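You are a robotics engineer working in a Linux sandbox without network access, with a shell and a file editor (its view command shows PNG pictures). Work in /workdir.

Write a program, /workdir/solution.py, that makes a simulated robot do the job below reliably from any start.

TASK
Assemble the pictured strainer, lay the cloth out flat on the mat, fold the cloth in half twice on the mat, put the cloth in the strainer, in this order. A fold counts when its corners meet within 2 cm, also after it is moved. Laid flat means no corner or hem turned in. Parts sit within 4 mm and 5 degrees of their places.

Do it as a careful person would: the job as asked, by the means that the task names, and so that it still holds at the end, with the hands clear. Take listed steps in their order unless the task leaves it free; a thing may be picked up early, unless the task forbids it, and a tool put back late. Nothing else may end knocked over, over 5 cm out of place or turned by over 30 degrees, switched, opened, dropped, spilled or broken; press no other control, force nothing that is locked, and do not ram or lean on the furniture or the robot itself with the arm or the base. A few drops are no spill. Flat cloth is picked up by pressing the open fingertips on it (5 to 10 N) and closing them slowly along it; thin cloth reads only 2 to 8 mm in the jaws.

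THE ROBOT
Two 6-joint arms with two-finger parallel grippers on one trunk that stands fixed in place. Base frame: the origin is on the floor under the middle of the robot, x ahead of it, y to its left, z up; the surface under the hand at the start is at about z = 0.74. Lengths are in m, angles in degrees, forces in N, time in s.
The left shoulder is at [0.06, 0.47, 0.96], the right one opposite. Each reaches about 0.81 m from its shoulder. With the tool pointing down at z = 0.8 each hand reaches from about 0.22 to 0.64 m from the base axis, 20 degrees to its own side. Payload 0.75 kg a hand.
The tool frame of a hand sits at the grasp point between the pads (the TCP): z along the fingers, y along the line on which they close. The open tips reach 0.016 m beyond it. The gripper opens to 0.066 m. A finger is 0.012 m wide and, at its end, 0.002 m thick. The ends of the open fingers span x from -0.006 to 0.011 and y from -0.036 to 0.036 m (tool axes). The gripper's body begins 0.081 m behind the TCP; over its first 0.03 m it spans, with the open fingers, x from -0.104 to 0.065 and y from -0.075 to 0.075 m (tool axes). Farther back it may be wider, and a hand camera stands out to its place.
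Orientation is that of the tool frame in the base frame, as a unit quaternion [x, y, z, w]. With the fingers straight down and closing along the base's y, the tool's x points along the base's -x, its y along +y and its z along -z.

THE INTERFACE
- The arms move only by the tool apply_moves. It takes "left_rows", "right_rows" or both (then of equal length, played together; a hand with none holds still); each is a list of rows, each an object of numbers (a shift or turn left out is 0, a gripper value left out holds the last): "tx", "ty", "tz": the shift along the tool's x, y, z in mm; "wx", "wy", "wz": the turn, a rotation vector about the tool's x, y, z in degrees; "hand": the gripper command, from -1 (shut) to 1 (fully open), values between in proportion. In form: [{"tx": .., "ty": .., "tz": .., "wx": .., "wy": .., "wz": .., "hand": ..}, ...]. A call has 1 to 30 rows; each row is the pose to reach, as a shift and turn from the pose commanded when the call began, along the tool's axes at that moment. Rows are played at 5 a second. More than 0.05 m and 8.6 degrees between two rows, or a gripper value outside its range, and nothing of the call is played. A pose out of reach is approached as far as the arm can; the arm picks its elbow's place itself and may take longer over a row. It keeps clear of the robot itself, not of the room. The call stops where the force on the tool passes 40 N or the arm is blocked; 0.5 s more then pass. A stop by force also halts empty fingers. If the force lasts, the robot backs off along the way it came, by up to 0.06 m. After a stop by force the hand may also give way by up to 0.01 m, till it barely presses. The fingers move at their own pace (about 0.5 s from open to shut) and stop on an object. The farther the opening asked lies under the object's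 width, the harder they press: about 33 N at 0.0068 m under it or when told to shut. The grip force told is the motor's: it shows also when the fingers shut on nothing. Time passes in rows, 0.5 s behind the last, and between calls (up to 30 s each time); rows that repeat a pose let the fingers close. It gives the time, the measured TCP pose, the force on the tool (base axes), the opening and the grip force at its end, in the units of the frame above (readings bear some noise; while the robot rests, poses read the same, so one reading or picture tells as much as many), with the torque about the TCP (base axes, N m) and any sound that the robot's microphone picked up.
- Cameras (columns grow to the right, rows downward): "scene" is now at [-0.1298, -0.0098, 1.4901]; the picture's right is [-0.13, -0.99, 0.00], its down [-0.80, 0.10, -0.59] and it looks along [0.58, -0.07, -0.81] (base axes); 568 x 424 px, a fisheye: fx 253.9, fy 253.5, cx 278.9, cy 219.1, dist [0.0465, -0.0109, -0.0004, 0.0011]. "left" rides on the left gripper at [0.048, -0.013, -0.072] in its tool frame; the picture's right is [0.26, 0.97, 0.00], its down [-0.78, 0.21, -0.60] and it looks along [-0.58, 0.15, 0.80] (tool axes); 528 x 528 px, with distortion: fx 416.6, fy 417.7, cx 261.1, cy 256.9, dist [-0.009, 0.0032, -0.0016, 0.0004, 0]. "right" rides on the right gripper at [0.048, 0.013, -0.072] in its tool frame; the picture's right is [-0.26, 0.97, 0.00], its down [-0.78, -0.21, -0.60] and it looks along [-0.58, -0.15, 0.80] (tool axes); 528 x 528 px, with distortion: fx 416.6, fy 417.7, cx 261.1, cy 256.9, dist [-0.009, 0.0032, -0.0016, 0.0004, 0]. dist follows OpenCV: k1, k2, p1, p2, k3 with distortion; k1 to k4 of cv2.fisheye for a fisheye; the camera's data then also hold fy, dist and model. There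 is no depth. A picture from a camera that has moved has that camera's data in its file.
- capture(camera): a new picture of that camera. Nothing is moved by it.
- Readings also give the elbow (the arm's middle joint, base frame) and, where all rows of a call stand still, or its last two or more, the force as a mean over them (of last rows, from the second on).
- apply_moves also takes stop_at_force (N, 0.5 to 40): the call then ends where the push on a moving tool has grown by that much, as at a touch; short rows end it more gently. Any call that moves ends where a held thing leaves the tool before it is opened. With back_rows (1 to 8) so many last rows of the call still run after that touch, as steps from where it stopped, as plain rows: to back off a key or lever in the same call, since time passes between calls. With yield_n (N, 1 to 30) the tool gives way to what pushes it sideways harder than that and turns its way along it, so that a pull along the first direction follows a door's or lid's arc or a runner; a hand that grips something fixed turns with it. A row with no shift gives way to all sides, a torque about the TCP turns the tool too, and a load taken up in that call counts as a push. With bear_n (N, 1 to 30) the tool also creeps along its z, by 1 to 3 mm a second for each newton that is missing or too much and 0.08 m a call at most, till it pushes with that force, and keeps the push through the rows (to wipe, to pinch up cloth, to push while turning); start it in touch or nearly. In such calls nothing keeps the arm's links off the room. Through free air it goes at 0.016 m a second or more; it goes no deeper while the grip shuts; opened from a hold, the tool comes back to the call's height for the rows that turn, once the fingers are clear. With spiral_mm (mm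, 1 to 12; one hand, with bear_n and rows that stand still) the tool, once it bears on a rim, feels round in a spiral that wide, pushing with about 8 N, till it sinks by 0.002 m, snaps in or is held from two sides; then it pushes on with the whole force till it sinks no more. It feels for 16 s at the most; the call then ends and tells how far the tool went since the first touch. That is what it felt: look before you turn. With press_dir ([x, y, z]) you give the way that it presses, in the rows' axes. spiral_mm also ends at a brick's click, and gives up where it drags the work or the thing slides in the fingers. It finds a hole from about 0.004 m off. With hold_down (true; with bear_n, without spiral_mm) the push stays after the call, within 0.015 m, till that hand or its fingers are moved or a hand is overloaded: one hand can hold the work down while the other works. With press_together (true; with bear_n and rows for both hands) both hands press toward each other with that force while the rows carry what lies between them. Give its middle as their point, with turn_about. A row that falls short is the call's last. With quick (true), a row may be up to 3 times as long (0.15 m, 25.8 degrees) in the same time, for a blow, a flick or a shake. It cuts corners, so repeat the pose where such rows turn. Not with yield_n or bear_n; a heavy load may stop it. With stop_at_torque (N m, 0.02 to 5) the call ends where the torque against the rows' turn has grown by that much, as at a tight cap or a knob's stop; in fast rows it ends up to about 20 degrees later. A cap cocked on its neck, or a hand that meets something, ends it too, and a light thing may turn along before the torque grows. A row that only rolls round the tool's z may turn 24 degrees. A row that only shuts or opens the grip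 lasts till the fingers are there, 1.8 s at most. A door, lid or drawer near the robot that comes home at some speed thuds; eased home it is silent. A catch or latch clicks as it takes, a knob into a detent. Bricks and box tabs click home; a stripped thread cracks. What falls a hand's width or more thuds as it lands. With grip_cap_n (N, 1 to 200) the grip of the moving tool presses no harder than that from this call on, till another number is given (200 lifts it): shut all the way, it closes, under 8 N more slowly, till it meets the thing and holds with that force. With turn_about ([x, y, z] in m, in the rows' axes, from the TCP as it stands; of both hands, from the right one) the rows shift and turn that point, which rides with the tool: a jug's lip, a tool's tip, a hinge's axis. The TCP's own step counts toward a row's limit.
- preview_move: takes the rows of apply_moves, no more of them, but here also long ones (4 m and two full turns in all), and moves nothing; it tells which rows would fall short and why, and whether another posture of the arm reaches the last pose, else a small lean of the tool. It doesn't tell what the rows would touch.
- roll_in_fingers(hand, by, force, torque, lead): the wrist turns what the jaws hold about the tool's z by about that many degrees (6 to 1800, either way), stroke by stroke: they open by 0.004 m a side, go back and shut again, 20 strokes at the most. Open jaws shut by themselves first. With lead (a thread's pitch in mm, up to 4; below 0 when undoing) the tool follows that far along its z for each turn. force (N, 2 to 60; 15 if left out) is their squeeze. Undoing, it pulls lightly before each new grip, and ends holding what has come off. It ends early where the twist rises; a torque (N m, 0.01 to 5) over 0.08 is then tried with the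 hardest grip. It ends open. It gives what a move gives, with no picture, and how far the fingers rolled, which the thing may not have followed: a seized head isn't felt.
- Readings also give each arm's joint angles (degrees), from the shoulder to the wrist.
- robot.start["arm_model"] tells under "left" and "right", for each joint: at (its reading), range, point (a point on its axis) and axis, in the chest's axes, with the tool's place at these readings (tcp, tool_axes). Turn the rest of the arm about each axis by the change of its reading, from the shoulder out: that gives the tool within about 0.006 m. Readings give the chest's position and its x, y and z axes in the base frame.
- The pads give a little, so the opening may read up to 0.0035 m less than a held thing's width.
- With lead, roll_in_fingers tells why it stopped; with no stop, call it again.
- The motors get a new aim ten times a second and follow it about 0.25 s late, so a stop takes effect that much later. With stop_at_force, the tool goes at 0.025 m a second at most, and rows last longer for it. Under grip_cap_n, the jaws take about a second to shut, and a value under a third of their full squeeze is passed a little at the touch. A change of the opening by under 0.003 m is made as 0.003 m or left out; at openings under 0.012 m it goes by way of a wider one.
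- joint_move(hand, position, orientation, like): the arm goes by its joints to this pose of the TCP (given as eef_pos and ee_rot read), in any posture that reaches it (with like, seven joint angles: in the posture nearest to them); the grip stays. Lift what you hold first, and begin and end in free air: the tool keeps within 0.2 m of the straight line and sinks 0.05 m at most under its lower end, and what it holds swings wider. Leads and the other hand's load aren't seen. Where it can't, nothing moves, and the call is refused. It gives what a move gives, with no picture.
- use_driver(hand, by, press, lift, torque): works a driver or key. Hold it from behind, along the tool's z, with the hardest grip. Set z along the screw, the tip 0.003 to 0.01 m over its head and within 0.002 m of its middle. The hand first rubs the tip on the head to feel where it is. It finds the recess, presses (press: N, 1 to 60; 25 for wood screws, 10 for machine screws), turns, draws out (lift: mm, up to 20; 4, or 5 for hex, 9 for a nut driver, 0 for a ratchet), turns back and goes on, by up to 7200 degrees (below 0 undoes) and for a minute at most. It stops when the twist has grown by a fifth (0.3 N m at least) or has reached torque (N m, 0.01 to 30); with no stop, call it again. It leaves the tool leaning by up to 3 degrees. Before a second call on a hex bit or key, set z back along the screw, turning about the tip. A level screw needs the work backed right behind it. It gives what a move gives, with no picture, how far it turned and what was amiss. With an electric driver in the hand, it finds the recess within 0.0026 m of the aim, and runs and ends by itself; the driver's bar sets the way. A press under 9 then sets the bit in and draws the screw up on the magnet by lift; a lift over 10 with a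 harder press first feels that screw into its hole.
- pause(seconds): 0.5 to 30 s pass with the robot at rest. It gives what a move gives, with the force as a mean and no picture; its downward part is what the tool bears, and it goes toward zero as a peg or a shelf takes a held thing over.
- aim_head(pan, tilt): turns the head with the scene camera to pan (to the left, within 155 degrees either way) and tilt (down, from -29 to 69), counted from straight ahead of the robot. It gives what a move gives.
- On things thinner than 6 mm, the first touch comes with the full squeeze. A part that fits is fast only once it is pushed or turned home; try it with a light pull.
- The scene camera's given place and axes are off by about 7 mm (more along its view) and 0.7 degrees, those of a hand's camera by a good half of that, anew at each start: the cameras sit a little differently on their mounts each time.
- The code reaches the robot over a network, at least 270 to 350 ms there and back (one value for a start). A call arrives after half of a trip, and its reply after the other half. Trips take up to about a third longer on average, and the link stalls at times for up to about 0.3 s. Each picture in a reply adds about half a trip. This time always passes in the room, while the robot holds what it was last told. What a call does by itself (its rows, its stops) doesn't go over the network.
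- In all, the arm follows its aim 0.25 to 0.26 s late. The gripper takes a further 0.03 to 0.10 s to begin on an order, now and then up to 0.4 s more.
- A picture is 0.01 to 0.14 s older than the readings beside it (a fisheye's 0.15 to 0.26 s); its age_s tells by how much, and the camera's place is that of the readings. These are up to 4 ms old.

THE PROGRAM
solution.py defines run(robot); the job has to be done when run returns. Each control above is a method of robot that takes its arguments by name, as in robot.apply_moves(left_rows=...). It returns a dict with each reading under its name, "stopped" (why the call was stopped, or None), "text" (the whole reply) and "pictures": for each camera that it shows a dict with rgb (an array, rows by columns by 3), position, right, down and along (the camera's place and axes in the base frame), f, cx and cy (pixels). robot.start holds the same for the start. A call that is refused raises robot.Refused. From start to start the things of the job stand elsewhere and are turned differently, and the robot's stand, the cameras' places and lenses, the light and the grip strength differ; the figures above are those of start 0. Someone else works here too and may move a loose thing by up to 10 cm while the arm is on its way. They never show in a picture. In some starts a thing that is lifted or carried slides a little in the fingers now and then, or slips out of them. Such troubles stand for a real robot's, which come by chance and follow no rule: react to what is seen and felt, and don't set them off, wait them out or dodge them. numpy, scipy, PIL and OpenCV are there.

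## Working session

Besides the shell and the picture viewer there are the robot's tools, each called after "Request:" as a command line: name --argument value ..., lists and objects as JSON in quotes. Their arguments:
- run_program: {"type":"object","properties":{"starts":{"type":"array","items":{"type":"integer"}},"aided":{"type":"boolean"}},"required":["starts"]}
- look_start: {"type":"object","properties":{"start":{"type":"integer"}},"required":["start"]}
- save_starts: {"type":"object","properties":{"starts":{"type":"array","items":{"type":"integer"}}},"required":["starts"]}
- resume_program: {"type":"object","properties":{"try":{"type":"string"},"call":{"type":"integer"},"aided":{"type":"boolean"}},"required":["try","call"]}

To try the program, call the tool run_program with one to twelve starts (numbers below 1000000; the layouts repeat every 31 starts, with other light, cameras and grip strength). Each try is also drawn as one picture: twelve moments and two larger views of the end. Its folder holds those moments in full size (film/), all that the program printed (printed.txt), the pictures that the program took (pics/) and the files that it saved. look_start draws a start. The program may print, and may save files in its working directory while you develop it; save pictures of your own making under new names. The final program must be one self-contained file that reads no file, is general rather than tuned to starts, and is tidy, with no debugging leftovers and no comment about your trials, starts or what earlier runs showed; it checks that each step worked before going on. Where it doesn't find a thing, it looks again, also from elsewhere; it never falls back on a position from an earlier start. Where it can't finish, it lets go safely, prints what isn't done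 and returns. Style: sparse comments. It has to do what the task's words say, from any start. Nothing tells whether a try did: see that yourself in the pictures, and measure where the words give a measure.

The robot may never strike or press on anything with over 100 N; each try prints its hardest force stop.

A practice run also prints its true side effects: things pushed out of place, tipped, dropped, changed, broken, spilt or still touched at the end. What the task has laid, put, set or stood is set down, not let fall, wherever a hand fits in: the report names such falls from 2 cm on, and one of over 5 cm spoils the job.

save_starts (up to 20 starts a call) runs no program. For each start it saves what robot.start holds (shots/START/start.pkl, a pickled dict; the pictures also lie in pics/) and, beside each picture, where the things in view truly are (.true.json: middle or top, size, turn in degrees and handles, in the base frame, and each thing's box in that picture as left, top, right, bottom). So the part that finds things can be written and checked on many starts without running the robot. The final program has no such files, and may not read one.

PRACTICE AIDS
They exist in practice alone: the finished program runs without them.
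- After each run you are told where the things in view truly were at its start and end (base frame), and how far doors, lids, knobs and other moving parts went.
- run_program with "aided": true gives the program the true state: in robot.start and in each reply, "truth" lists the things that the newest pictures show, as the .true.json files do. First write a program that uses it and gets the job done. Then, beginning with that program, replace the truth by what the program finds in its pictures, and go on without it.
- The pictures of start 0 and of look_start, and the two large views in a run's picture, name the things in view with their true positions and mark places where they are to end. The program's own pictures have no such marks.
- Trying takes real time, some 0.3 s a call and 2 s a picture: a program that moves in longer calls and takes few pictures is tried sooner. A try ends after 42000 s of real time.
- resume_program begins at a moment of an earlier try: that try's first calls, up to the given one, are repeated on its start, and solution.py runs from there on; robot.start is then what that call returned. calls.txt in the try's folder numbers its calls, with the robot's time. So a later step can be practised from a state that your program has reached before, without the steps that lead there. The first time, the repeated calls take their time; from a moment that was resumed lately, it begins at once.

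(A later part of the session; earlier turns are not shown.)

```bash
cd /workdir && cat src/60_cloth_vision.py
```

```text
# ---------------------------------------------------------------- seeing the cloth

SIDE = 0.27
TABLE_EDGE = 0.236
STRIPE = 0.035
Corner = collections.namedtuple('Corner', 'place inward angle doubt index')


def stripes(view):
    return ramp(view.red, 0.2, 0.5) * ramp(view.blue, -0.36, -0.26) * ~view.dark


def paleness(view):
    return ramp(view.blue, -0.34, -0.25) * ramp(view.red, -0.07, -0.01) * ramp(view.blue, 0.03, -0.02) * ~view.dark


def linen(view):
    """How much each pixel looks like the cloth. Paper is told from it by being a little bluer."""
    pale = paleness(view)
    plain = (pale > 0.9) & (view.red < 0.1)
    striped = plain & (blur(stripes(view), 3) > 0.02)
    if striped.sum() < 30:
        return pale
    paper = plain & (blur((view.blue - np.median(view.blue[striped]) - 0.036) * plain, 2.5) > 0)
    paper = cv2.morphologyEx(np.uint8(paper), cv2.MORPH_OPEN, disc(2))
    count, labels, stats, _ = cv2.connectedComponentsWithStats(paper)
    sheets = np.isin(labels, np.flatnonzero(stats[:, cv2.CC_STAT_AREA] > 500)) & (paper > 0)
    return pale * (1 - cv2.dilate(np.uint8(sheets), disc(3)))


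def bright(view):
    """Which pixels are about as bright as the cloth: that tells it from the grey floor and the sieve's mesh."""
    light, near = view.light + view.red, blur(stripes(view) * linen(view), 3) > 0.1
    return light > np.percentile(light[near], 60) - 0.5 if near.any() else ~view.dark


def cloth_places(view):
    """Where the scene camera shows bright, faintly striped patches on the table, the likeliest first."""
    plan = Plan([0.51, 0, TABLE + 0.015], 0.28, 0.67, 0.003)
    pale, red, light, seen = plan.map(view, linen(view), view.red, view.light)
    patch = cv2.morphologyEx(np.uint8((pale > 0.5) & (light > np.median(light[seen]) + 0.1)), cv2.MORPH_OPEN, disc(3))
    count, labels, _, middles = cv2.connectedComponentsWithStats(patch)
    lines = ramp(red - cv2.morphologyEx(red, cv2.MORPH_OPEN, disc(3)), 0.03, 0.1) * cv2.erode(patch, disc(2))
    weights = np.bincount(labels.ravel(), lines.ravel(), count)
    return [plan.place(middles[i, ::-1]) for i in np.argsort(-weights)[:2] if weights[i] > 3]


def line_through(points):
    """A point on the line that fits the points, and its direction."""
    line = cv2.fitLine(np.float32(points[:, :2] * 1000), cv2.DIST_HUBER, 2, 0.01, 0.001).ravel().astype(float)
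    return at(line[2:] / 1000, points[0, 2]), at(line[:2], 0)


def crossing(a, b):
    return a[0] + a[1] * np.linalg.lstsq(np.c_[a[1], -b[1]], b[0] - a[0], rcond=None)[0][0]


class Sight:
    """The cloth's footprint as the views show it."""

    def __init__(self, views, centre, half=0.3, step=0.001):
        self.views = views  # DBG
        for view in views:
            hands = cv2.morphologyEx(np.uint8(view.dark), cv2.MORPH_OPEN, disc(6))
            view.hidden = view.hidden | (cv2.dilate(hands, disc(8)) > 0)
        self.plan = plan = Plan(centre + UP * 0.001, half, half, step)
        in_sieve = centre[2] > MAT_TOP + 0.01
        on_table = (plan.points[..., 0] > TABLE_EDGE + 0.008) & ~in_sieve
        likeness = hull(plan, views, paleness if in_sieve else linen) * np.maximum(hull(plan, views, bright), on_table)
        mask = cv2.morphologyEx(np.uint8(blur(likeness, 1) > 0.5), cv2.MORPH_OPEN, disc((0.004 if in_sieve else 0.002) / step))
        mask = cv2.morphologyEx(mask, cv2.MORPH_CLOSE, disc(0.003 / step))
        self.maps = [plan.map(view, stripes(view), view.light) for view in views]
        self.red, seen = np.max([(red * seen, seen) for red, _, seen in self.maps], 0)
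        count, labels = cv2.connectedComponents(mask)
        weights = np.bincount(labels.ravel(), self.red.ravel() * mask.ravel(), count)
        mask = np.uint8((labels == np.argmax(weights)) & (mask > 0))
        contours = cv2.findContours(mask, cv2.RETR_EXTERNAL, cv2.CHAIN_APPROX_NONE)[0]
        self.mask = cv2.drawContours(mask, contours, -1, 1, -1) > 0
        self.outline = plan.place(contours[0][:, 0, ::-1]) if contours else np.zeros((0, 3))
        self.points = plan.points[self.mask]
        self.area = self.mask.sum() * (step / SIDE) ** 2
        self.found = self.area > 0.06 and weights.max() * step ** 2 > 5e-5
        self.middle = (self.points.min(0) + self.points.max(0)) / 2 if self.found else centre
        self.seen = cv2.erode(np.uint8(seen), disc(3), borderValue=0)
        self.whole = self.found and plan.read(self.seen, self.outline).mean() > 0.995
        dbg_sight(self)  # DBG

    def inward(self, p, radius=0.03):
        near = self.points[norm(self.points[:, :2] - p[:2]) < radius]
        return unit(at(near.mean(0) - p, 0))

    def gap(self, p):
        return norm(self.outline[:, :2] - p[:2]).min()

    def walk(self, start, steps):
        return self.outline[(start + np.asarray(steps)) % len(self.outline)]

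    def shading(self, p):
        """How unevenly the cloth round p is lit: little where it lies flat."""
        near = (norm(self.plan.points[..., :2] - p[:2]) < 0.022) & (cv2.erode(np.uint8(self.mask), disc(1)) > 0)
        samples = [light[near & seen & (red < 0.05)] for red, light, seen in self.maps]
        return np.mean([sample.std() for sample in samples if len(sample) > 40] or [0.1])

    def unlike_corner(self, place, inward):
        """How poorly the stripes near place match those of the cloth's corners, which have one beside either hem."""
        along = np.arange(0.006, 0.034, 0.002)[:, None]
        misfits = []
        for u, v in itertools.permutations([spin(45) @ inward, spin(-45) @ inward]):
            stripe = max(self.plan.read(self.red, place + u * along + v * (gap + slope * (along - 0.006))).mean()
                         - abs(gap - STRIPE) / 0.04 - 0.7 * abs(slope)
                         for gap in STRIPE + np.linspace(-0.01, 0.01, 11) for slope in np.linspace(-0.3, 0.3, 7))
            margin = self.plan.read(self.red, place + u * along + v * np.arange(0.003, 0.022, 0.002)[:, None, None]).mean()
            misfits.append(1.8 * (1 - max(stripe, 0)) + 15 * min(margin, 0.1))
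        return min(misfits)

    def corners(self):
        """The convex corners of the outline, those most like a corner of flat cloth first."""
        out, reach = self.outline, 22
        back, ahead = unit(np.roll(out, reach, 0) - out), unit(np.roll(out, -reach, 0) - out)
        sharpness = np.where(self.plan.read(self.mask, out + unit(back + ahead) * 0.006) > 0.5, (back * ahead).sum(1), -1)
        found = []
        for i in np.flatnonzero((sharpness >= maximum_filter1d(sharpness, 2 * reach, mode='wrap')) & (sharpness > -0.7)):
            legs = [self.walk(i, way * np.arange(6, 34)) for way in (1, -1)]
            lines = [line_through(leg) for leg in legs]
            ways = [way * np.sign(way @ (leg[-1] - leg[0])) for (_, way), leg in zip(lines, legs)]
            angle, place = np.degrees(np.arccos(np.clip(ways[0] @ ways[1], -1, 1))), crossing(*lines)
            blunt, inward = min(self.gap(place), 0.015), unit(ways[0] + ways[1])
            place = place if blunt < 0.005 else out[i]
            doubt = (max(angle - 90, 0) / 29 + blunt / 0.03 + min(self.shading(out[i]), 0.1) / 0.042 + self.unlike_corner(place, inward)
                     + 3 * (self.plan.read(self.seen, place[None])[0] < 0.5))
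            found.append(Corner(place, inward, angle, doubt, i))
        return sorted(found, key=lambda corner: corner.doubt)

    def legs(self, corner):
        """The points up to which the outline runs straight from the corner, both ways."""
        for way in (1, -1):
            walk = self.walk(corner.index, way * np.arange(130))
            bows = [np.abs(np.cross(walk[:n] - corner.place, unit(walk[n] - corner.place))[:, 2]).max() for n in range(20, 130)]
            yield walk[19 + np.argmax(np.r_[bows, 1] > 0.005)]

    def off_hem(self, a, b):
        """How far the outline between two corners is from being a straight edge as long as the cloth's side."""
        count = wrap(b.index - a.index, len(self.outline))
        edge = self.walk(a.index, np.arange(abs(count) + 1, dtype=int) * int(np.sign(count)))
        bow = np.abs(np.cross(edge - a.place, unit(b.place - a.place))[:, 2]).max()
        return abs(norm(b.place - a.place) - SIDE) + bow

    def pairs(self):
        """Pairs of corners that may be neighbouring corners of the cloth, with their doubts, the likeliest first."""
        found = [(a.doubt + b.doubt + min(self.off_hem(a, b) / 0.02, 2), a, b) for a, b in itertools.combinations(self.corners, 2)
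                 if 0.14 < norm(a.place - b.place) < SIDE + 0.025]
        return sorted(found, key=lambda pair: pair[0])

    def quad(self):
        """The crossings of four straight lines along the outline: near left, near right, far right and far left."""
        box = np.array([at(p, self.plan.z) for p in cv2.boxPoints(cv2.minAreaRect(np.float32(self.outline[:, :2])))])
        for band in (0.03, 0.012, 0.008):
            lines = []
            for a, b in zip(box, np.roll(box, -1, 0)):
                along, across = ((self.outline - a) @ np.c_[unit(b - a), np.cross(unit(b - a), UP)]).T
                near = self.outline[(np.abs(across) < band) & (np.abs(along - norm(b - a) / 2) < 0.42 * norm(b - a))]
                lines.append(line_through(np.r_[near, [a, b]]))
            box = np.array([crossing(lines[i - 1], lines[i]) for i in range(4)])
        slant = wrap(heading(box[0] + box[1] - box[2] - box[3]), 90)
        return np.array(sorted(box, key=lambda p: (heading(p - box.mean(0)) - slant - 90) % 360))

    def faults(self):
        """How far each of the quad's corners seems to be turned in."""
        quad = self.quad()
        short = np.maximum(SIDE - norm(quad - np.roll(quad, -1, 0)), 0)
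        doubts = [min(self.corners, key=lambda corner: norm(corner.place - p)).doubt for p in quad]
        return np.array([self.gap(p) for p in quad]) + np.maximum(short, np.roll(short, 1)) / 2 + 0.003 * np.array(doubts)

    def rectangle(self):
        """The quad's corners as the outline has them, its side lengths, and how far the outline strays from it."""
        quad = self.quad()
        ends = list(zip(quad, np.roll(quad, -1, 0)))
        marks = np.concatenate([np.linspace(a, b, 60) for a, b in ends])
        distances = norm(marks[:, None, :2] - self.outline[None, :, :2])
        stray = max(distances.min(0).max(), distances.min(1).max())
        places = [corner.place for corner in self.corners]
        corners = np.array([min(places + [p], key=lambda q: norm(q - p) or 0.012) for p in quad])
        return corners, np.array([norm(b - a) for a, b in ends]), stray
```

```bash
cd /workdir && cat src/70_cloth.py
```

```text
# ---------------------------------------------------------------- handling the cloth

PRESS = 6.0
EMPTY = 0.0007
FIRM = 0.0014
LEANS = np.array([np.zeros(3)] + [toward(way) * size for size in range(4, 62, 4) for way in range(0, 360, 30)])
# The open fingertips close along a heading and meet at the spot, while the hand slides that way by so much.
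# Slack is how far the heading may be changed; another try is made so much farther along it.
Pinch = collections.namedtuple('Pinch', 'spot closing opening slide slack creep press', defaults=(0, 0, 0, PRESS))
# Letting go: the hands' lean, how far they open, how far they then sweep on, and how far they rise while opening.
Release = collections.namedtuple('Release', 'lean opening sweep lift')
PLAIN, LOW, SWEEP = Release(0, 0.03, 0, 0), Release(0, 0.04, 0, -0.007), Release(30, 0.016, 0.028, 0.005)


def upright(T):
    """A tool's lean, as a rotation vector in degrees, and its orientation without it."""
    lean = unit(np.cross(T[:3, 2], UP)) * np.degrees(np.arccos(min(1, -T[2, 2])))
    return lean, turn(-np.radians(lean)) @ T[:3, :3]


def pairings(options):
    """Choices of one (cost, poses...) for each arm in which the arms keep apart: their costs and first poses, cheapest first."""
    for choice in sorted(itertools.product(*options.values()), key=lambda c: sum(option[0] for option in c)):
        poses = {arm: option[1] for arm, option in zip(options, choice)}
        if len(choice) == 1 or (all(hand_gap(A, B) > 0.011 for A, B in zip(choice[0][1:], choice[1][1:]))
                                and arm_gap({arm: arm.reach(T, margin=-3) for arm, T in poses.items()}) > 0.008):
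            yield sum(option[0] for option in choice), poses


def together(options):
    return next(pairings(options), (np.inf, None))


def part(routes, first, end=None):
    return {arm: route[first:end] for arm, route in routes.items()}


def stage(routes, index):
    return {arm: route[index] for arm, route in routes.items()}


def standing(point, R, opening):
    """The pose in which the lowest edge of the fingertips is as high as the point below their middle."""
    return pose(point + UP * (0.006 * abs(R[2, 0]) + opening / 2 * abs(R[2, 1])) - R[:, 2] * TIP, R)


class Handling:
    """Looking at, pinching, carrying and releasing cloth with one hand or both."""

    def __init__(self, rig, mat, sieve):
        self.rig, self.mat = rig, mat
        self.middle = mat[:3, 3]
        self.note_strainer(sieve)

    def note_strainer(self, sieve):
        dish = sieve @ inverse(SIEVE_SEAT)
        self.sieve = sieve
        self.obstacles = [(DISH, dish), (SIEVE, sieve)] + [(RAIL, dish @ seat) for seat in RAIL_SEATS]

    def ground(self, p):
        if square_distance(self.sieve, p) < 0.101:
            return self.sieve[2, 3] + MESH_HEIGHT
        return MAT_TOP if square_distance(self.mat, p) < MAT_HALF else TABLE

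    def crowding(self, T):
        """A cost for a hand close to the strainer, the table or what stands behind the mat; infinite if too close."""
        body = apply(T, HAND.points)
        low = body[body[:, 2] < 0.85]
        room = body[body[:, 0] > 0.22, 2].min(initial=1) - MAT_TOP + 0.005
        if len(low):
            room = min([room] + [shape.distance(S, low) for shape, S in self.obstacles])
        behind = body[body[:, 1] < self.middle[1] + 0.3] - self.middle
        beyond = (behind[:, 0] - MAT_HALF - 0.15 * behind[:, 2]).max(initial=0)
        return np.inf if room < 0.003 else 100 * (max(0, 0.012 - room) + beyond)

    # ------------------------------------------------------------ looking

    def viewpoints(self, arm, centre, radius, yaws):
        """Costs and poses from which the hand camera sees a circle on the table, steeply and whole."""
        marks = centre + np.array([toward(way) * radius * size for way in range(0, 360, 30) for size in (0.6, 1)])
        found = []
        for yaw, lean, row in itertools.product(yaws, range(-18, 31, 6), (-0.2, -0.1, 0)):
            T = arm.viewpoint(centre, tool_down(yaw, lean), 0.12 + 1.7 * radius, row)
            if T[2, 3] > SAFE_HEIGHT + 0.05 and arm.reach(T, margin=4) is not None:
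                own = apply(inverse(T @ arm.mount), marks)
                seen = View.sample(~arm.fingers, own[:, :2] / own[:, 2:] * arm.lens[0] + arm.lens[1])
                found.append((lean / 20 + 10 * (1 - seen.mean()) + self.crowding(T), T))
        return sorted(found, key=lambda option: option[0])[:20]

    def look(self, centre, radius=0.19):
        """Two pictures of the cloth's place: one from each free hand, or both from the hand that gets there."""
        centre = at(centre, self.ground(centre))
        options = {arm: self.viewpoints(arm, centre, radius, arm.bearing(centre) * np.array([1, 0.6, 0.2]))
                   for arm in self.rig.arms if arm not in self.rig.holding}
        options = {arm: found for arm, found in options.items() if found}
        if len(options) == 2 and abs(centre[1]) < 0.2 and together(options)[1]:
            self.rig.go(together(options)[1])
            return Sight([self.rig.look(arm) for arm in options], centre)
        views = []
        for arm in sorted(options, key=lambda arm: options[arm][0][0] - arm.side * centre[1] * 10)[:1]:
            turned = [] if self.rig.holding else -arm.side * np.array([55, 43])
            for found in (options[arm], self.viewpoints(arm, centre, radius, turned)):
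                for _, T in found[:1]:
                    self.rig.go({arm: T})
                    views.append(self.rig.look(arm))
        if not views:
            raise Failed('no hand camera gets to see the cloth')
        return Sight(views, centre)

    def find(self, guess=None, radius=0.19):
        """A sight of the whole cloth."""
        def places():
            if guess is not None:
                yield guess
            self.rig.park()
            yield from cloth_places(self.rig.look())
            yield from (self.middle + [dx, dy, 0] for dx, dy in ((0.08, 0.33), (0, 0), (-0.05, -0.325), (0, 0.55)))

        for place in places():
            with contextlib.suppress(Failed):
                sight = self.look(place, radius)
                if sight.found and not sight.whole:
                    sight = self.look(sight.middle, 0.22)
                if sight.found:
                    return sight
        raise Failed('the cloth was not found')

    # ------------------------------------------------------------ planning

    def grips(self, arm, pinch, flip):
        """Costs and tool poses for the pinch, with the hand camera on one side of the closing line."""
        found, others = [], [other.tool(other.goal) for other in self.rig.holding]
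        for swerve, lean in itertools.product(np.arange(-pinch.slack, pinch.slack + 1, 15), range(-44, 45, 4)):
            closing = pinch.closing + swerve
            end = standing(at(pinch.spot, self.ground(pinch.spot)), tool_down(closing + flip, lean), pinch.opening)
            T = shifted(end, -toward(pinch.closing) * pinch.slide)
            if all(arm.reach(S, margin=2) is not None for S in (T, backed(T, 0.05), end)) and all(hand_gap(T, S) > 0.015 for S in others):
                cost = abs(swerve) / 15 + abs(lean) / 20 + abs(wrap(closing + flip - arm.bearing(pinch.spot))) / 120 + self.crowding(T)
                found += [(cost, T, end)] * bool(cost < np.inf and self.crowding(end) < np.inf)
        return found

    def holds(self, arm, point, before, swing, lean):
        """Costs and poses with the fingertips at point that follow the pose before, turned by swing and leaned as wanted."""
        leaned, R = upright(before)
        roll = arm.reach(before, margin=-3)[5]
        twists = (0, 9, -9) if abs(roll) > 2.6 else (0,)
        costs = norm(LEANS - lean) / 10 + (norm(LEANS - leaned) / 12) ** 2
        for i, twist in itertools.product(np.argsort(costs), twists):
            S = turn(np.radians(LEANS[i])) @ spin(swing + twist) @ R
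            T = pose(point - S[:, 2] * TIP, S)
            joints = arm.reach(T, margin=2)
            if joints is not None and abs(joints[5] - roll) < 2.8 and self.crowding(T) < 2:
                yield costs[i] + abs(twist) / 10, T, nudged(before, difference(T, before) / 2)

    def plan(self, poses, routes, turns=None, lean=0):
        """Cost and routes of poses that take the fingertips through the points, turning them about the vertical by so many degrees."""
        begin = {arm: arm.reach(T, margin=-3) for arm, T in poses.items()}
        if any(q is None for q in begin.values()):
            return np.inf, None
        total, legs = 0, []
        for i in range(len(next(iter(routes.values())))):
            for count in (1, 20, 90):
                cost, leg = together({arm: list(itertools.islice(self.holds(
                    arm, np.array(routes[arm][i], float), T, np.diff(turns[arm], prepend=0)[i] if turns else 0, lean), count))
                    for arm, T in poses.items()})
                if leg:
                    break
            else:
                dbg('no leg', i, [routes[arm][i] for arm in routes]) if os.environ.get('LEGS') else None  # DBG
                return np.inf, None
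            total, poses, legs = total + cost, leg, legs + [leg]
        planned = {arm: [leg[arm] for leg in legs] for arm in poses}
        try:
            self.rig.lines(planned, 0.03, begin)
        except Failed:
            return np.inf, None
        return total / len(legs), planned

    def choose(self, pinches, routes=None, turns=None):
        """The cost and the poses of the best way to make the pinches and then follow the routes."""
        options = {(arm, flip): self.grips(arm, pinch, flip) for arm, pinch in pinches.items() for flip in (90, -90)}
        best = np.inf, None
        for flips in itertools.product((90, -90), repeat=len(pinches)):
            for cost, poses in itertools.islice(pairings({arm: options[arm, flip] for arm, flip in zip(pinches, flips)}), 0, 12, 4):
                if cost < best[0] and self.way_up(poses):
                    cost += self.plan(poses, routes, turns)[0] if routes else 0
                    best = min(best, (cost, poses), key=lambda b: b[0])
                    if cost < np.inf:
                        break
        return best

    # ------------------------------------------------------------ touching

    def way_up(self, poses, sweep=np.zeros(3)):
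        """Routes that take the hands from these poses, after a level sweep, up to a safe height."""
        routes = {}
        for arm, T in poses.items():
            p, back = tips(T) + sweep, at(-T[:3, 2], 0)
            routes[arm] = [p, p + back * 0.02 + UP * 0.035, at(p + back * 0.06, max(SAFE_HEIGHT, p[2] + 0.06))][0 if sweep.any() else 1:]
        return self.plan(poses, routes)[1]

    def come_down(self, poses, ends, openings):
        """Bring the hands from above, the way they would leave the poses, to the ends; a hand that has no part makes room."""
        rig, above = self.rig, self.way_up(poses)
        if not above:
            raise Failed('the hands do not get down to the cloth')
        if len(poses) + len(rig.holding) == 1:
            rig.park(rig.other(*poses))
        rig.go(stage(above, -1), openings)
        return rig.follow({arm: [above[arm][0], T] for arm, T in ends.items()}, 0.025)

    def pinch(self, pinches, poses, least=FIRM, tries=3, most=FULL_OPEN):
        """Come down on the cloth and pinch it; a hand that gets too little tries again, wider. True if every hand holds some.

        A hand that reads more than most has caught several layers: it tries again, narrower.
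        """
        rig, arms = self.rig, list(poses)
        self.come_down(poses, {arm: backed(T, 0.016) for arm, T in poses.items()}, {arm: pinches[arm].opening for arm in arms})
        rig.holding += arms
        for left in reversed(range(tries)):
            if rig.stopped or not self.gather(pinches, poses):
                return False
            if max(arm.width for arm in arms) > most:
                wider, most = -0.012, FULL_OPEN
            else:
                wider, arms = 0.012, [arm for arm in arms if arm.width < least]
            if not arms or not left:
                break
            pinches = {arm: pinches[arm]._replace(spot=pinches[arm].spot + toward(pinches[arm].closing) * pinches[arm].creep,
                                                  opening=min(pinches[arm].opening + wider, FULL_OPEN)) for arm in arms}
            poses = {arm: shifted(poses[arm], toward(pinches[arm].closing) * pinches[arm].creep) for arm in arms}
            rig.follow({arm: [shifted(arm.tool(arm.goal), UP * 0.004)] for arm in arms}, widths=dict.fromkeys(arms, 0.02))
            rig.follow({arm: [backed(T, 0.016)] for arm, T in poses.items()}, 0.008, widths={arm: pinches[arm].opening for arm in arms})
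        return self.has_cloth()

    def smooth(self, strokes, height):
        """Stroke outward over a corner with each shut hand, at that height, press it down and draw it on by the stroke's slide."""
        poses = self.choose(strokes)[1]
        if not poses:
            raise Failed('the hands do not reach the cloth\'s corners')
        begin = {arm: shifted(T, UP * height - toward(strokes[arm].closing) * 0.03) for arm, T in poses.items()}
        done = (self.come_down(begin, begin, 0.0) and self.rig.follow({arm: [shifted(T, UP * height)] for arm, T in poses.items()}, 0.008)
                and self.gather(strokes, poses))
        self.withdraw(list(poses))
        return done

    def creep(self, routes):
        """Follow the routes in short moves, taking out after each what the joints have lagged."""
        paths = self.rig.lines(routes, 0.0075)
        for i in range(len(next(iter(paths.values())))):
            if not self.rig.play(part(paths, i, i + 1), stop_at_force=25):
                return False
            dbg('creep', [(mm(difference(arm.tool(), arm.tool(arm.goal)))[:3].tolist(), dbg_lower_tip(arm)) for arm in paths])  # DBG
            for arm in paths:
                arm.bias = arm.bias + 0.7 * np.clip(arm.goal - arm.q, -0.02, 0.02)
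        return True

    def drag(self, routes, opening):
        """Press the fingertips on the cloth at the first poses and draw it through the others, making up for the arms' lag."""
        rig, arms, begin = self.rig, list(routes), stage(routes, 0)
        done = self.come_down(begin, {arm: shifted(T, UP * 0.016) for arm, T in begin.items()}, opening)
        rig.settle(arms, 0.002, 1, 2)
        lead = dict.fromkeys(arms, np.zeros(3))
        for i in [*range(len(routes[arms[0]])), -1]:
            poses = stage(routes, i)
            done = done and rig.follow({arm: [shifted(T, lead[arm])] for arm, T in poses.items()}, 0.008, forces=dict.fromkeys(arms, -4.5 * UP))
            lead = {arm: np.clip(lead[arm] + 0.5 * at(tips(T) - tips(arm.tool()), 0), -0.015, 0.015) for arm, T in poses.items()}
            dbg('drawn', i, [(mm(tips(arm.tool()) - tips(T)).tolist(), last_force(arm)) for arm, T in poses.items()]); dbg_layers('D', self)  # DBG
        rig.follow({arm: [shifted(arm.tool(), UP * z) for z in (0.002, 0.02)] for arm in arms}, 0.01)
        self.withdraw(arms)
        return done

    def draw(self, spots, middles, swings):
        """Draw the cloth with a shut hand on each spot, so that its middle passes through the points, turned by the swings."""
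        pinches = {arm: Pinch(spot, heading(spot - middles[0]), 0, slack=90) for arm, spot in spots.items()}
        points = {arm: [at(p + spin(s) @ (spot - middles[0]), MAT_TOP + 0.008) for p, s in zip(middles[1:], swings[1:])] for arm, spot in spots.items()}
        turns = dict.fromkeys(spots, swings[1:])
        poses = self.choose(pinches, points, turns)[1]
        if not poses:
            raise Failed('the hands do not reach across the cloth')
        routes = self.plan(poses, points, turns)[1]
        dbg('draw', [[int(norm(upright(T)[0])) for T in [poses[arm]] + route] for arm, route in routes.items()])  # DBG
        return self.drag({arm: [standing(at(tips(T), MAT_TOP + 0.002), T[:3, :3], 0.004) for T in [poses[arm]] + route] for arm, route in routes.items()}, 0.0)

    def gather(self, pinches, poses):
        """Press the open fingertips down and close them slowly."""
        rig, arms = self.rig, list(poses)
        rig.settle(arms, 0.002, 1, 2)
        if not rig.follow({arm: [shifted(T, -UP * 0.001)] for arm, T in poses.items()}, 0.006):
            return False
        rig.play({arm: [arm.goal] * 2 for arm in arms}, None, {arm: np.outer([0.5, 1], -pinches[arm].press * UP) for arm in arms})
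        dbg('pressed', [(arm.name, mm(difference(arm.tool(), T)), last_force(arm), np.round(T[:3, 0], 1), int(norm(upright(T)[0]))) for arm, T in poses.items()])  # DBG
        shares = np.linspace(0, 1, 6)[1:]
        slides = {arm: toward(pinches[arm].closing) * pinches[arm].slide for arm in arms}
        routes = {arm: [shifted(T, slides[arm] * s) for s in shares] for arm, T in poses.items()}
        done = rig.play(rig.lines(routes, 0.05), {arm: pinches[arm].opening * (1 - shares) for arm in arms},
                        {arm: 50 * slides[arm] - pinches[arm].press * UP for arm in arms})
        dbg('pinched', [(arm.name, arm.width, mm(difference(arm.tool(), routes[arm][-1]))[:3]) for arm in arms], [round(pinches[arm].opening * 1000) for arm in arms])  # DBG
        return done

    def has_cloth(self):
        return not self.rig.stopped and all(arm.width > EMPTY for arm in self.rig.holding)

    def held_at(self):
        return {arm: tips(arm.tool(arm.goal)) for arm in self.rig.holding}

    def carry(self, routes, turns=None, step=0.025, lean=0):
        """Take the fingertips through the routes. True if the cloth is still held at the end."""
        planned = self.plan({arm: arm.tool(arm.goal) for arm in routes}, routes, turns, lean)[1]
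        if not planned:
            raise Failed('the hands do not reach the cloth\'s place')
        self.rig.follow(planned, step)
        return self.has_cloth()

    def release(self, style=PLAIN, way=np.zeros(3), keep=()):
        """Open while the hands move along way, which unrolls the pinched hem, and rise. The arms in keep hold on."""
        rig = self.rig
        poses, rig.holding = {arm: arm.tool(arm.goal) for arm in rig.holding if arm not in keep}, list(keep)
        way = way * (style.sweep > 0)
        ends = self.plan(poses, {arm: [tips(T) + way * style.opening / 2 + UP * style.lift] for arm, T in poses.items()})[1]
        paths = rig.lines({arm: [nudged(T, difference(ends[arm][0] if ends else T, T) * s) for s in (1 / 3, 2 / 3, 1)] for arm, T in poses.items()}, 0.05)
        rig.play(paths, {arm: np.linspace(0, style.opening, len(path) + 1)[1:] for arm, path in paths.items()})
        self.withdraw(list(poses), way * style.sweep)

    def withdraw(self, arms, sweep=np.zeros(3)):
        poses = {arm: arm.tool(arm.goal) for arm in arms}
        straight = {arm: [shifted(T, UP * 0.1)] for arm, T in poses.items()}
        self.rig.follow(self.way_up(poses, sweep) or self.way_up(poses) or straight, 0.018)

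    def put_down(self):
        """Lower whatever the hands still hold, and let go."""
        points = self.held_at()
        with contextlib.suppress(Failed):
            if max(p[2] for p in points.values()) > MAT_TOP + 0.03:
                low = {arm: np.clip(at(p, 0), self.middle + [-0.12, -0.12, 0.02], self.middle + [0.1, 0.35, 0.02]) for arm, p in points.items()}
                self.carry({arm: [at(low[arm], p[2]), low[arm]] for arm, p in points.items()})
        self.release()

    def attempt(self, step, *arguments):
        """Run a step; what it leaves in the hands is put down. True if it came to its end."""
        done = False
        dbg_time(); dbg('STEP', step.__name__)  # DBG
        with contextlib.suppress(Failed, self.rig.robot.Refused):
            step = dbg_trouble(step)  # DBG
            done = step(*arguments)
        if self.rig.holding:
            self.put_down()
        dbg('DONE', step.__name__, done, dbg_widths(self))  # DBG
        return done
```

```bash
cd /workdir && cat src/75_spread.py
```

```text
# ---------------------------------------------------------------- laying the cloth flat

AWAY = toward(0)
# Where the fingertips meet, along the hem and inward from a corner, and their opening.
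HEM_GRIPS = [(0.014, 0.011, 0.032), (0.014, 0.016, 0.04)]
ONE_LAYER = 0.0033
STROKE = 0.085
BRUSH = [0.0045]


def corner_pinch(corner, along, grip, straight=False):
    """A pinch across that hem of the corner which runs most nearly along the given way; also the hem's direction."""
    inset, depth, opening = grip
    side = np.sign(np.cross(along, corner.inward)[2]) or 1
    hem = along if straight else spin(-45 * side) @ corner.inward
    inward = spin(90 * side) @ hem
    return Pinch(corner.place + hem * inset + inward * depth, heading(inward), opening, slack=45, creep=0.006), hem


def tip_pinch(corner, top_layer):
    """A pinch across the corner's tip; a narrow one takes only the top layer."""
    depth, opening = (0.02, 0.026) if top_layer else (0.015, 0.042)
    return Pinch(corner.place + corner.inward * depth, heading(corner.inward) + 90, opening, slack=45)


def second_pinches(sight, held, doubled):
    """Costs and pinches on a corner next to the held one or, unless the cloth lies doubled, on a hem by the farthest."""
    farthest = norm(sight.outline - held).max()
    for corner in sight.corners:
        distance = norm(corner.place - held)
        if doubled:
            if 0.17 < distance < 0.29:
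                yield corner.doubt, tip_pinch(corner, True)
        elif distance > max(farthest - 0.015, SIDE):
            for hem in sight.legs(corner):
                length = min(norm(hem - corner.place), 0.11)
                spot = corner.place + unit(hem - corner.place) * max(length - 0.02, 0.02)
                inward = sight.inward(spot, 0.015)
                yield (corner.doubt + abs(corner.angle - 90) / 30 + 3 - 30 * length,
                       Pinch(spot + inward * 0.011, heading(inward), 0.032, slack=30, creep=0.006))
        elif distance > 0.19:
            yield 2 * corner.doubt - 1, corner_pinch(corner, unit(held - corner.place), HEM_GRIPS[0])[0]


def is_square(sight, area, side, stray):
    """Whether the footprint is a square of at least that area and side, from which the outline strays no farther."""
    if sight.area < area:
        return False
    _, sides, strays = sight.rectangle()
    dbg('square?', sight.area, np.round(sides * 1000), strays)  # DBG
    return sides.min() > side and strays < stray


class Spreading(Handling):
    def __init__(self, rig, mat, sieve):
        super().__init__(rig, mat, sieve)
        # The flat cloth's place: on the mat, and as far as it allows in both arms' reach.
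        self.place = self.middle + [-0.012, np.clip(-0.4 * self.middle[1], -0.02, 0.01), 0]
        self.aloft = at([0.45, self.place[1] + 0.015], 1.01)

    def over_edge(self, end, length, low):
        """A landing that draws the hanging cloth up over the table's near edge, which unrolls its hem."""
        marks = (0.02, length + 0.04), (-0.08, length + 0.025), (-0.08, low), (0.01, low)
        return [at([self.middle[0] - MAT_HALF + x, end[1]], TABLE + z) for x, z in marks] + [end]

    def lay(self, routes, style, keep=()):
        """Follow the routes away from the robot and down to the mat, and let go there."""
        if not self.carry(routes, step=0.018, lean=np.cross(-AWAY, UP) * style.lean):
            return False
        self.release(style, AWAY, keep)
        return True

    def line(self, middle, width):
        return {arm: middle + [0, arm.side * width / 2, 0] for arm in self.rig.arms}

    def through(self, points):
        return self.carry({arm: [p] for arm, p in points.items()})

    def stretch(self, width):
        """Part the hands over the mat till the cloth just holds them back; returns how far apart they are then, or None if it is lost."""
        rig, lags = self.rig, []
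        for wanted in np.arange(min(width, 0.39) - 0.012, 0.4, 0.012):
            if not self.through(self.line(self.aloft, wanted)):
                return None
            width = tips(rig.left.tool())[1] - tips(rig.right.tool())[1]
            lags.append(wanted - width)
            if len(lags) > 2 and lags[-1] > min(np.min(lags[1:]), 0.003) + 0.0045:
                break
        dbg('stretched', width, dbg_widths(self)); dbg_cloth('taut', self)  # DBG
        return width - 0.002

    def laying_path(self, width, gathered):
        length = min(SIDE - gathered, SIDE ** 2 / (width + 0.025))
        end = self.place + [length - SIDE / 2, max(0, self.middle[1] - 0.145 + width / 2 - self.place[1]), 0.008]
        return self.over_edge(end, length, length - 0.035)

    def lay_out(self, width, gathered, style, keep=()):
        """Lay the cloth that hangs between the hands down."""
        if width is None:
            return False
        first, *path = [self.line(p, width) for p in self.laying_path(width, gathered)]
        if not self.through(first):
            return False
        self.rig.rest(0.8)
        dbg_cloth('curtain', self); dbg(dbg_widths(self))  # DBG
        return self.lay({arm: [points[arm] for points in path] for arm in self.rig.arms}, style, keep)

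    # ------------------------------------------------------------ from a heap

    def take_corner(self, corners, top_layer):
        """Pinch the first corner in reach, with the left hand if it gets there. Returns the arm that holds it."""
        for arm, corner in itertools.product(self.rig.arms, corners):
            pinches = {arm: tip_pinch(corner, top_layer)}
            cost, poses = self.choose(pinches)
            if cost < 8:
                dbg('CORNER', arm.name, corner.place, corner.doubt, 'off', dbg_off(self, corner.place), cost, top_layer)  # DBG
                return arm if self.pinch(pinches, poses, tries=2, most=ONE_LAYER if top_layer else FULL_OPEN) else None
        raise Failed('no corner of the cloth is in reach')

    def hang(self, arm, point, roll):
        """Lift the held cloth clear of the table and bring it to point, with the wrist at that angle."""
        T = arm.tool(arm.goal)
        here, inward = tips(T), unit(at(point - tips(T), 0))
        swing = arm.bearing(point) + roll - arm.bearing(here) - wrap(heading(-upright(T)[1][:, 0]) - arm.bearing(here))
        self.rig.park(self.rig.other(arm))
        route = [here + inward * 0.03 + UP * 0.11, at(here + inward * 0.11, 1.09), point]
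        return self.carry({arm: route}, {arm: np.array([0, 0.6, 1]) * swing})

    def trail(self):
        """The left hand hangs the cloth over the mat and draws it down along it. Returns the sight of it."""
        rig, start = self.rig, np.array([0.42, min(self.middle[1], -0.01), 1.13])
        if self.hang(rig.left, start, -30):
            rig.rest(1)
            if self.carry({rig.left: [start + [0, 0.02, -0.04], at(start + [0, 0.36, 0], MAT_TOP + 0.02)]}, step=0.02):
                return self.look(start + [-0.02, 0.1, 0], 0.17)

    def take_second(self, sight, doubled):
        """The right hand pinches the likeliest of the second pinches that it reaches."""
        rig = self.rig
        dbg_cloth('kite', self); dbg('area', sight.area)  # DBG
        for cost, pinch in sorted(second_pinches(sight, self.held_at()[rig.left], doubled), key=lambda option: option[0]):
            dbg('tip', cost, pinch.spot[:2], 'off', dbg_off(self, pinch.spot), norm(pinch.spot - self.held_at()[rig.left]))  # DBG
            poses = self.choose({rig.right: pinch})[1]
            if poses:
                return self.pinch({rig.right: pinch}, poses, tries=2 + doubled, most=ONE_LAYER if doubled else FULL_OPEN)
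        return False

    def take_up(self):
        """Lift the cloth with both hands and stretch it in front of the robot; returns how far apart they are, or None."""
        points = self.held_at()
        apart = points[self.rig.left] - points[self.rig.right]
        width = min(norm(apart) - 0.01, 0.39)
        routes = {arm: [points[arm] + UP * 0.05, p] for arm, p in self.line(self.aloft, width - 0.012).items()}
        return self.stretch(width) if self.carry(routes, dict.fromkeys(routes, [0, wrap(90 - heading(apart))])) else None

    def open_out(self, corners, top_layer):
        """Hang the cloth from a corner, take it with the other hand as well, and lay it out.

        While it comes down doubled, the left hand holds on and the right one changes to a corner next to the held one.
        """
        rig, arm = self.rig, self.take_corner(corners, top_layer)
        if arm is rig.right:
            return (self.hang(arm, np.array([0.36, self.middle[1] - 0.06, 1.1]), 0)
                    and self.carry({arm: [at([0.34, 0.13], MAT_TOP + 0.02)]}, step=0.02))
        sight = arm and self.trail()
        for doubled in (False, True, True):
            if not (sight and sight.found and self.take_second(sight, doubled) and self.lay_out(self.take_up(), 0.02, LOW, [rig.left])):
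                return False
            sight = self.look(self.place - AWAY * 0.02, 0.17)
            if sight.area > 0.7:
                break
        self.release(LOW)
        return True

    # ------------------------------------------------------------ by two corners

    def pair_job(self, sight, a, b, grip):
        """The cost of lifting the cloth by the corners a (left hand) and b and laying it on the mat, and a function that does so."""
        rig, along, straight = self.rig, unit(b.place - a.place), sight.off_hem(a, b) < 0.04
        (left, left_hem), (right, right_hem) = corner_pinch(a, along, grip, straight), corner_pinch(b, -along, grip, straight)
        pinches, middle, apart = {rig.left: left, rig.right: right}, (left.spot + right.spot) / 2, left.spot - right.spot
        swing, gathered = wrap(90 - heading(apart)), grip[1] + grip[2] / 2
        width = np.clip(norm(b.place - a.place), 0.262, 0.272) - 2 * grip[0] + 0.003
        inward = unit(sight.points.mean(0) - middle)
        near = (spin(swing) @ inward)[0] > 0
        path = self.laying_path(width, gathered)
        lifts = [middle + inward * 0.01 + UP * 0.04, at(middle + inward * 0.04, 0.87), at(middle * 0.6 + path[0] * 0.4, 0.96),
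                 at(middle * 0.3 + path[0] * 0.7, 1.02)]
        shares = np.array([0, 0, 0.5] + [1] * (len(path) + 1))
        slack = max(min(norm(apart), width) - 0.017, 0.15)
        widths = [norm(apart) - 0.004] + [slack] * 3 + [width] * len(path)
        routes = {arm: [p + spin(swing * s) @ unit(apart) * arm.side * w / 2 for p, s, w in zip(lifts + path, shares, widths)] for arm in rig.arms}
        turns = {arm: (swing + wrap(heading(-apart) - heading(hem))) * shares for arm, hem in zip(rig.arms, (left_hem, -right_hem))}
        cost, poses = self.choose(pinches, routes, turns)

        def job():
            return (self.pinch(pinches, poses) and self.carry(part(routes, 0, 1)) and self.carry(part(routes, 1, 4), part(turns, 1, 4))
                    and self.lay_out(width if straight else self.stretch(slack + 0.01), gathered, PLAIN if near else LOW))

        dbg('hem', cost, [dbg_off(self, c.place) for c in (a, b)], [dbg_ids(self, c.place)[0] for c in (a, b)], straight, 'near' if near else 'far')  # DBG
        return cost + abs(swing) / 60 + 3 * near, job

    def lay_by_corners(self, sight, pairs, grip):
        best = np.inf, None
        for doubt, a, b in pairs:
            for left, right in ((a, b), (b, a)):
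                if doubt + 1 < best[0] and left.place[1] > right.place[1] - 0.08:
                    cost, job = self.pair_job(sight, left, right, grip)
                    best = min(best, (doubt + cost / 3, job), key=lambda option: option[0])
        if best[1] is None:
            raise Failed('no two corners of the cloth are in reach')
        return best[1]()

    # ------------------------------------------------------------ truing

    def brush(self, sight, corner):
        """Hold the cloth down with one hand, and with the other stroke outward over a corner, just clear of the flat cloth."""
        rig, quad = self.rig, sight.quad()
        outward = unit(quad[corner] - quad.mean(0))
        arm, pin = rig.arms if outward[1] > 0 else rig.arms[::-1]
        poses = self.choose({arm: Pinch(quad[corner] + outward * 0.02, heading(outward), 0, STROKE, slack=45),
                             pin: Pinch(quad.mean(0) - outward * 0.06, heading(outward), 0, slack=90)})[1]
        if not poses:
            raise Failed('the hands do not reach the cloth\'s corners')
        poses = {hand: standing(at(tips(poses[hand]), MAT_TOP + z), poses[hand][:3, :3], 0.004) for hand, z in ((arm, BRUSH[0]), (pin, 0.002))}
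        dbg('brush', corner, arm.name, [int(norm(upright(T)[0])) for T in poses.values()], BRUSH[0])  # DBG
        done = self.come_down(poses, {hand: shifted(T, UP * 0.012) for hand, T in poses.items()}, 0.0)
        rig.settle(rig.arms, 0.002, 1, 2)
        done = (done and rig.follow({hand: [T] for hand, T in poses.items()}, 0.006, forces={pin: -4 * UP})
                and self.creep({arm: [shifted(poses[arm], outward * STROKE)]}))
        self.withdraw(rig.arms)
        return done

    def square_up(self, sight, diagonal):
        """Press the corners of a diagonal down, and stretch it if it is the shorter one."""
        quad = sight.quad()
        lengths = norm(quad[:2] - quad[2:])
        near, far = sight.rectangle()[0][[diagonal, diagonal + 2]]
        short = (lengths[1 - diagonal] - lengths[diagonal]) / 2
        pull, outward = short + 0.007 if short > 0.003 else 0, unit(near - far)
        dbg('diagonal', diagonal, short, pull)  # DBG
        strokes = [Pinch(near + outward * (pull - 0.016), heading(outward), 0, pull, slack=90, press=4),
                   Pinch(far + outward * 0.016, heading(-outward), 0, slack=90, press=5)]
        return self.smooth(dict(zip(self.rig.arms, strokes[::-1] if diagonal else strokes)), 0.008)

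    def draw_on_mat(self, sight):
        """Draw the flat cloth to its place by the two corners that lead."""
        quad = sight.quad()
        middle = quad.mean(0)
        leading = sorted(sorted(quad, key=lambda p: (middle - p) @ (self.place - middle))[:2], key=lambda p: -p[1])
        spots = {arm: p + unit(middle - p) * 0.05 for arm, p in zip(self.rig.arms, leading)}
        swing = -wrap(heading(quad[3] + quad[2] - quad[1] - quad[0]), 90)
        return self.draw(spots, np.linspace(middle, self.place, 4), np.linspace(0, swing, 4))

    def on_mat(self, sight):
        dbg('on mat', square_distance(self.mat, sight.quad()).max() - MAT_HALF)  # DBG
        return square_distance(self.mat, sight.quad()).max() < MAT_HALF + 0.006

    def true_up(self, sight):
        """Bring a cloth that lies nearly flat onto the mat, press its corners down and make it square. Returns the new sight."""
        pressed = False
        for _ in range(5):
            quad = sight.quad()
            lengths = norm(quad[:2] - quad[2:])
            if not self.on_mat(sight) and self.attempt(self.draw_on_mat, sight):
                pass
            elif pressed and np.ptp(lengths) < 0.006:
                break
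            else:
                for diagonal in np.argsort(-lengths)[int(pressed):]:
                    self.attempt(self.square_up, sight, diagonal)
                pressed = True
            sight = self.find(sight.middle)
            dbg_cloth('SQUARED', self)  # DBG
            if not is_square(sight, 0.97, 0.245, 0.022):
                break
        return sight

    def neaten(self, sight):
        """Stroke the turned-in corners of a cloth that lies nearly flat open, each once. Returns the new sight."""
        left = np.ones(4)
        while sight.area > 0.85 and (sight.faults() * left).max() > 0.016:
            corner = np.argmax(sight.faults() * left)
            dbg('faults', np.round(sight.faults() * 1000))  # DBG
            left[corner] = 0
            self.attempt(self.brush, sight, corner)
            sight = self.find(sight.middle)
            dbg_cloth('BRUSHED', self); dbg('area', sight.area)  # DBG
        return sight

    def spread(self, sight, loose=None):
        """Lay the cloth flat on the mat, and return the sight of it. A folded cloth is first taken by the corner nearest to loose."""
        pair_tries = fruitless = truings = 0
        for _ in range(24):
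            dbg_cloth('STATE', self); dbg('area', sight.area)  # DBG
            sight = self.neaten(sight)
            if is_square(sight, 0.99, 0.25, 0.019):
                sight, ease, truings = self.true_up(sight), min(truings, 3) / 3, truings + 1
                if is_square(sight, 1.02 - 0.025 * ease, 0.262 - 0.006 * ease, 0.012 + 0.002 * ease) and self.on_mat(sight):
                    return sight
            pairs = [pair for pair in sight.pairs() if pair[0] < (9 if sight.area > 0.7 else 7)][:3]
            if loose is None and pairs and sight.area > 0.33 and abs(sight.middle[1]) < 0.25 and pair_tries < (8 if sight.area > 0.7 else 2):
                done = self.attempt(self.lay_by_corners, sight, pairs, HEM_GRIPS[pair_tries // 2 % 2])
                pair_tries += 1 if done else 2
            else:
                skip = fruitless % max(1, min(3, len(sight.corners)))
                corners = sight.corners[skip:] + sight.corners[:skip] if loose is None else sorted(sight.corners, key=lambda c: norm(c.place - loose))
                done = self.attempt(self.open_out, corners, loose is not None)
                pair_tries, fruitless, loose = 0, fruitless + 1, None
            sight = self.find(self.place if done else sight.middle)
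            fruitless *= sight.area < 0.62
        raise Failed('the cloth could not be laid flat')
```

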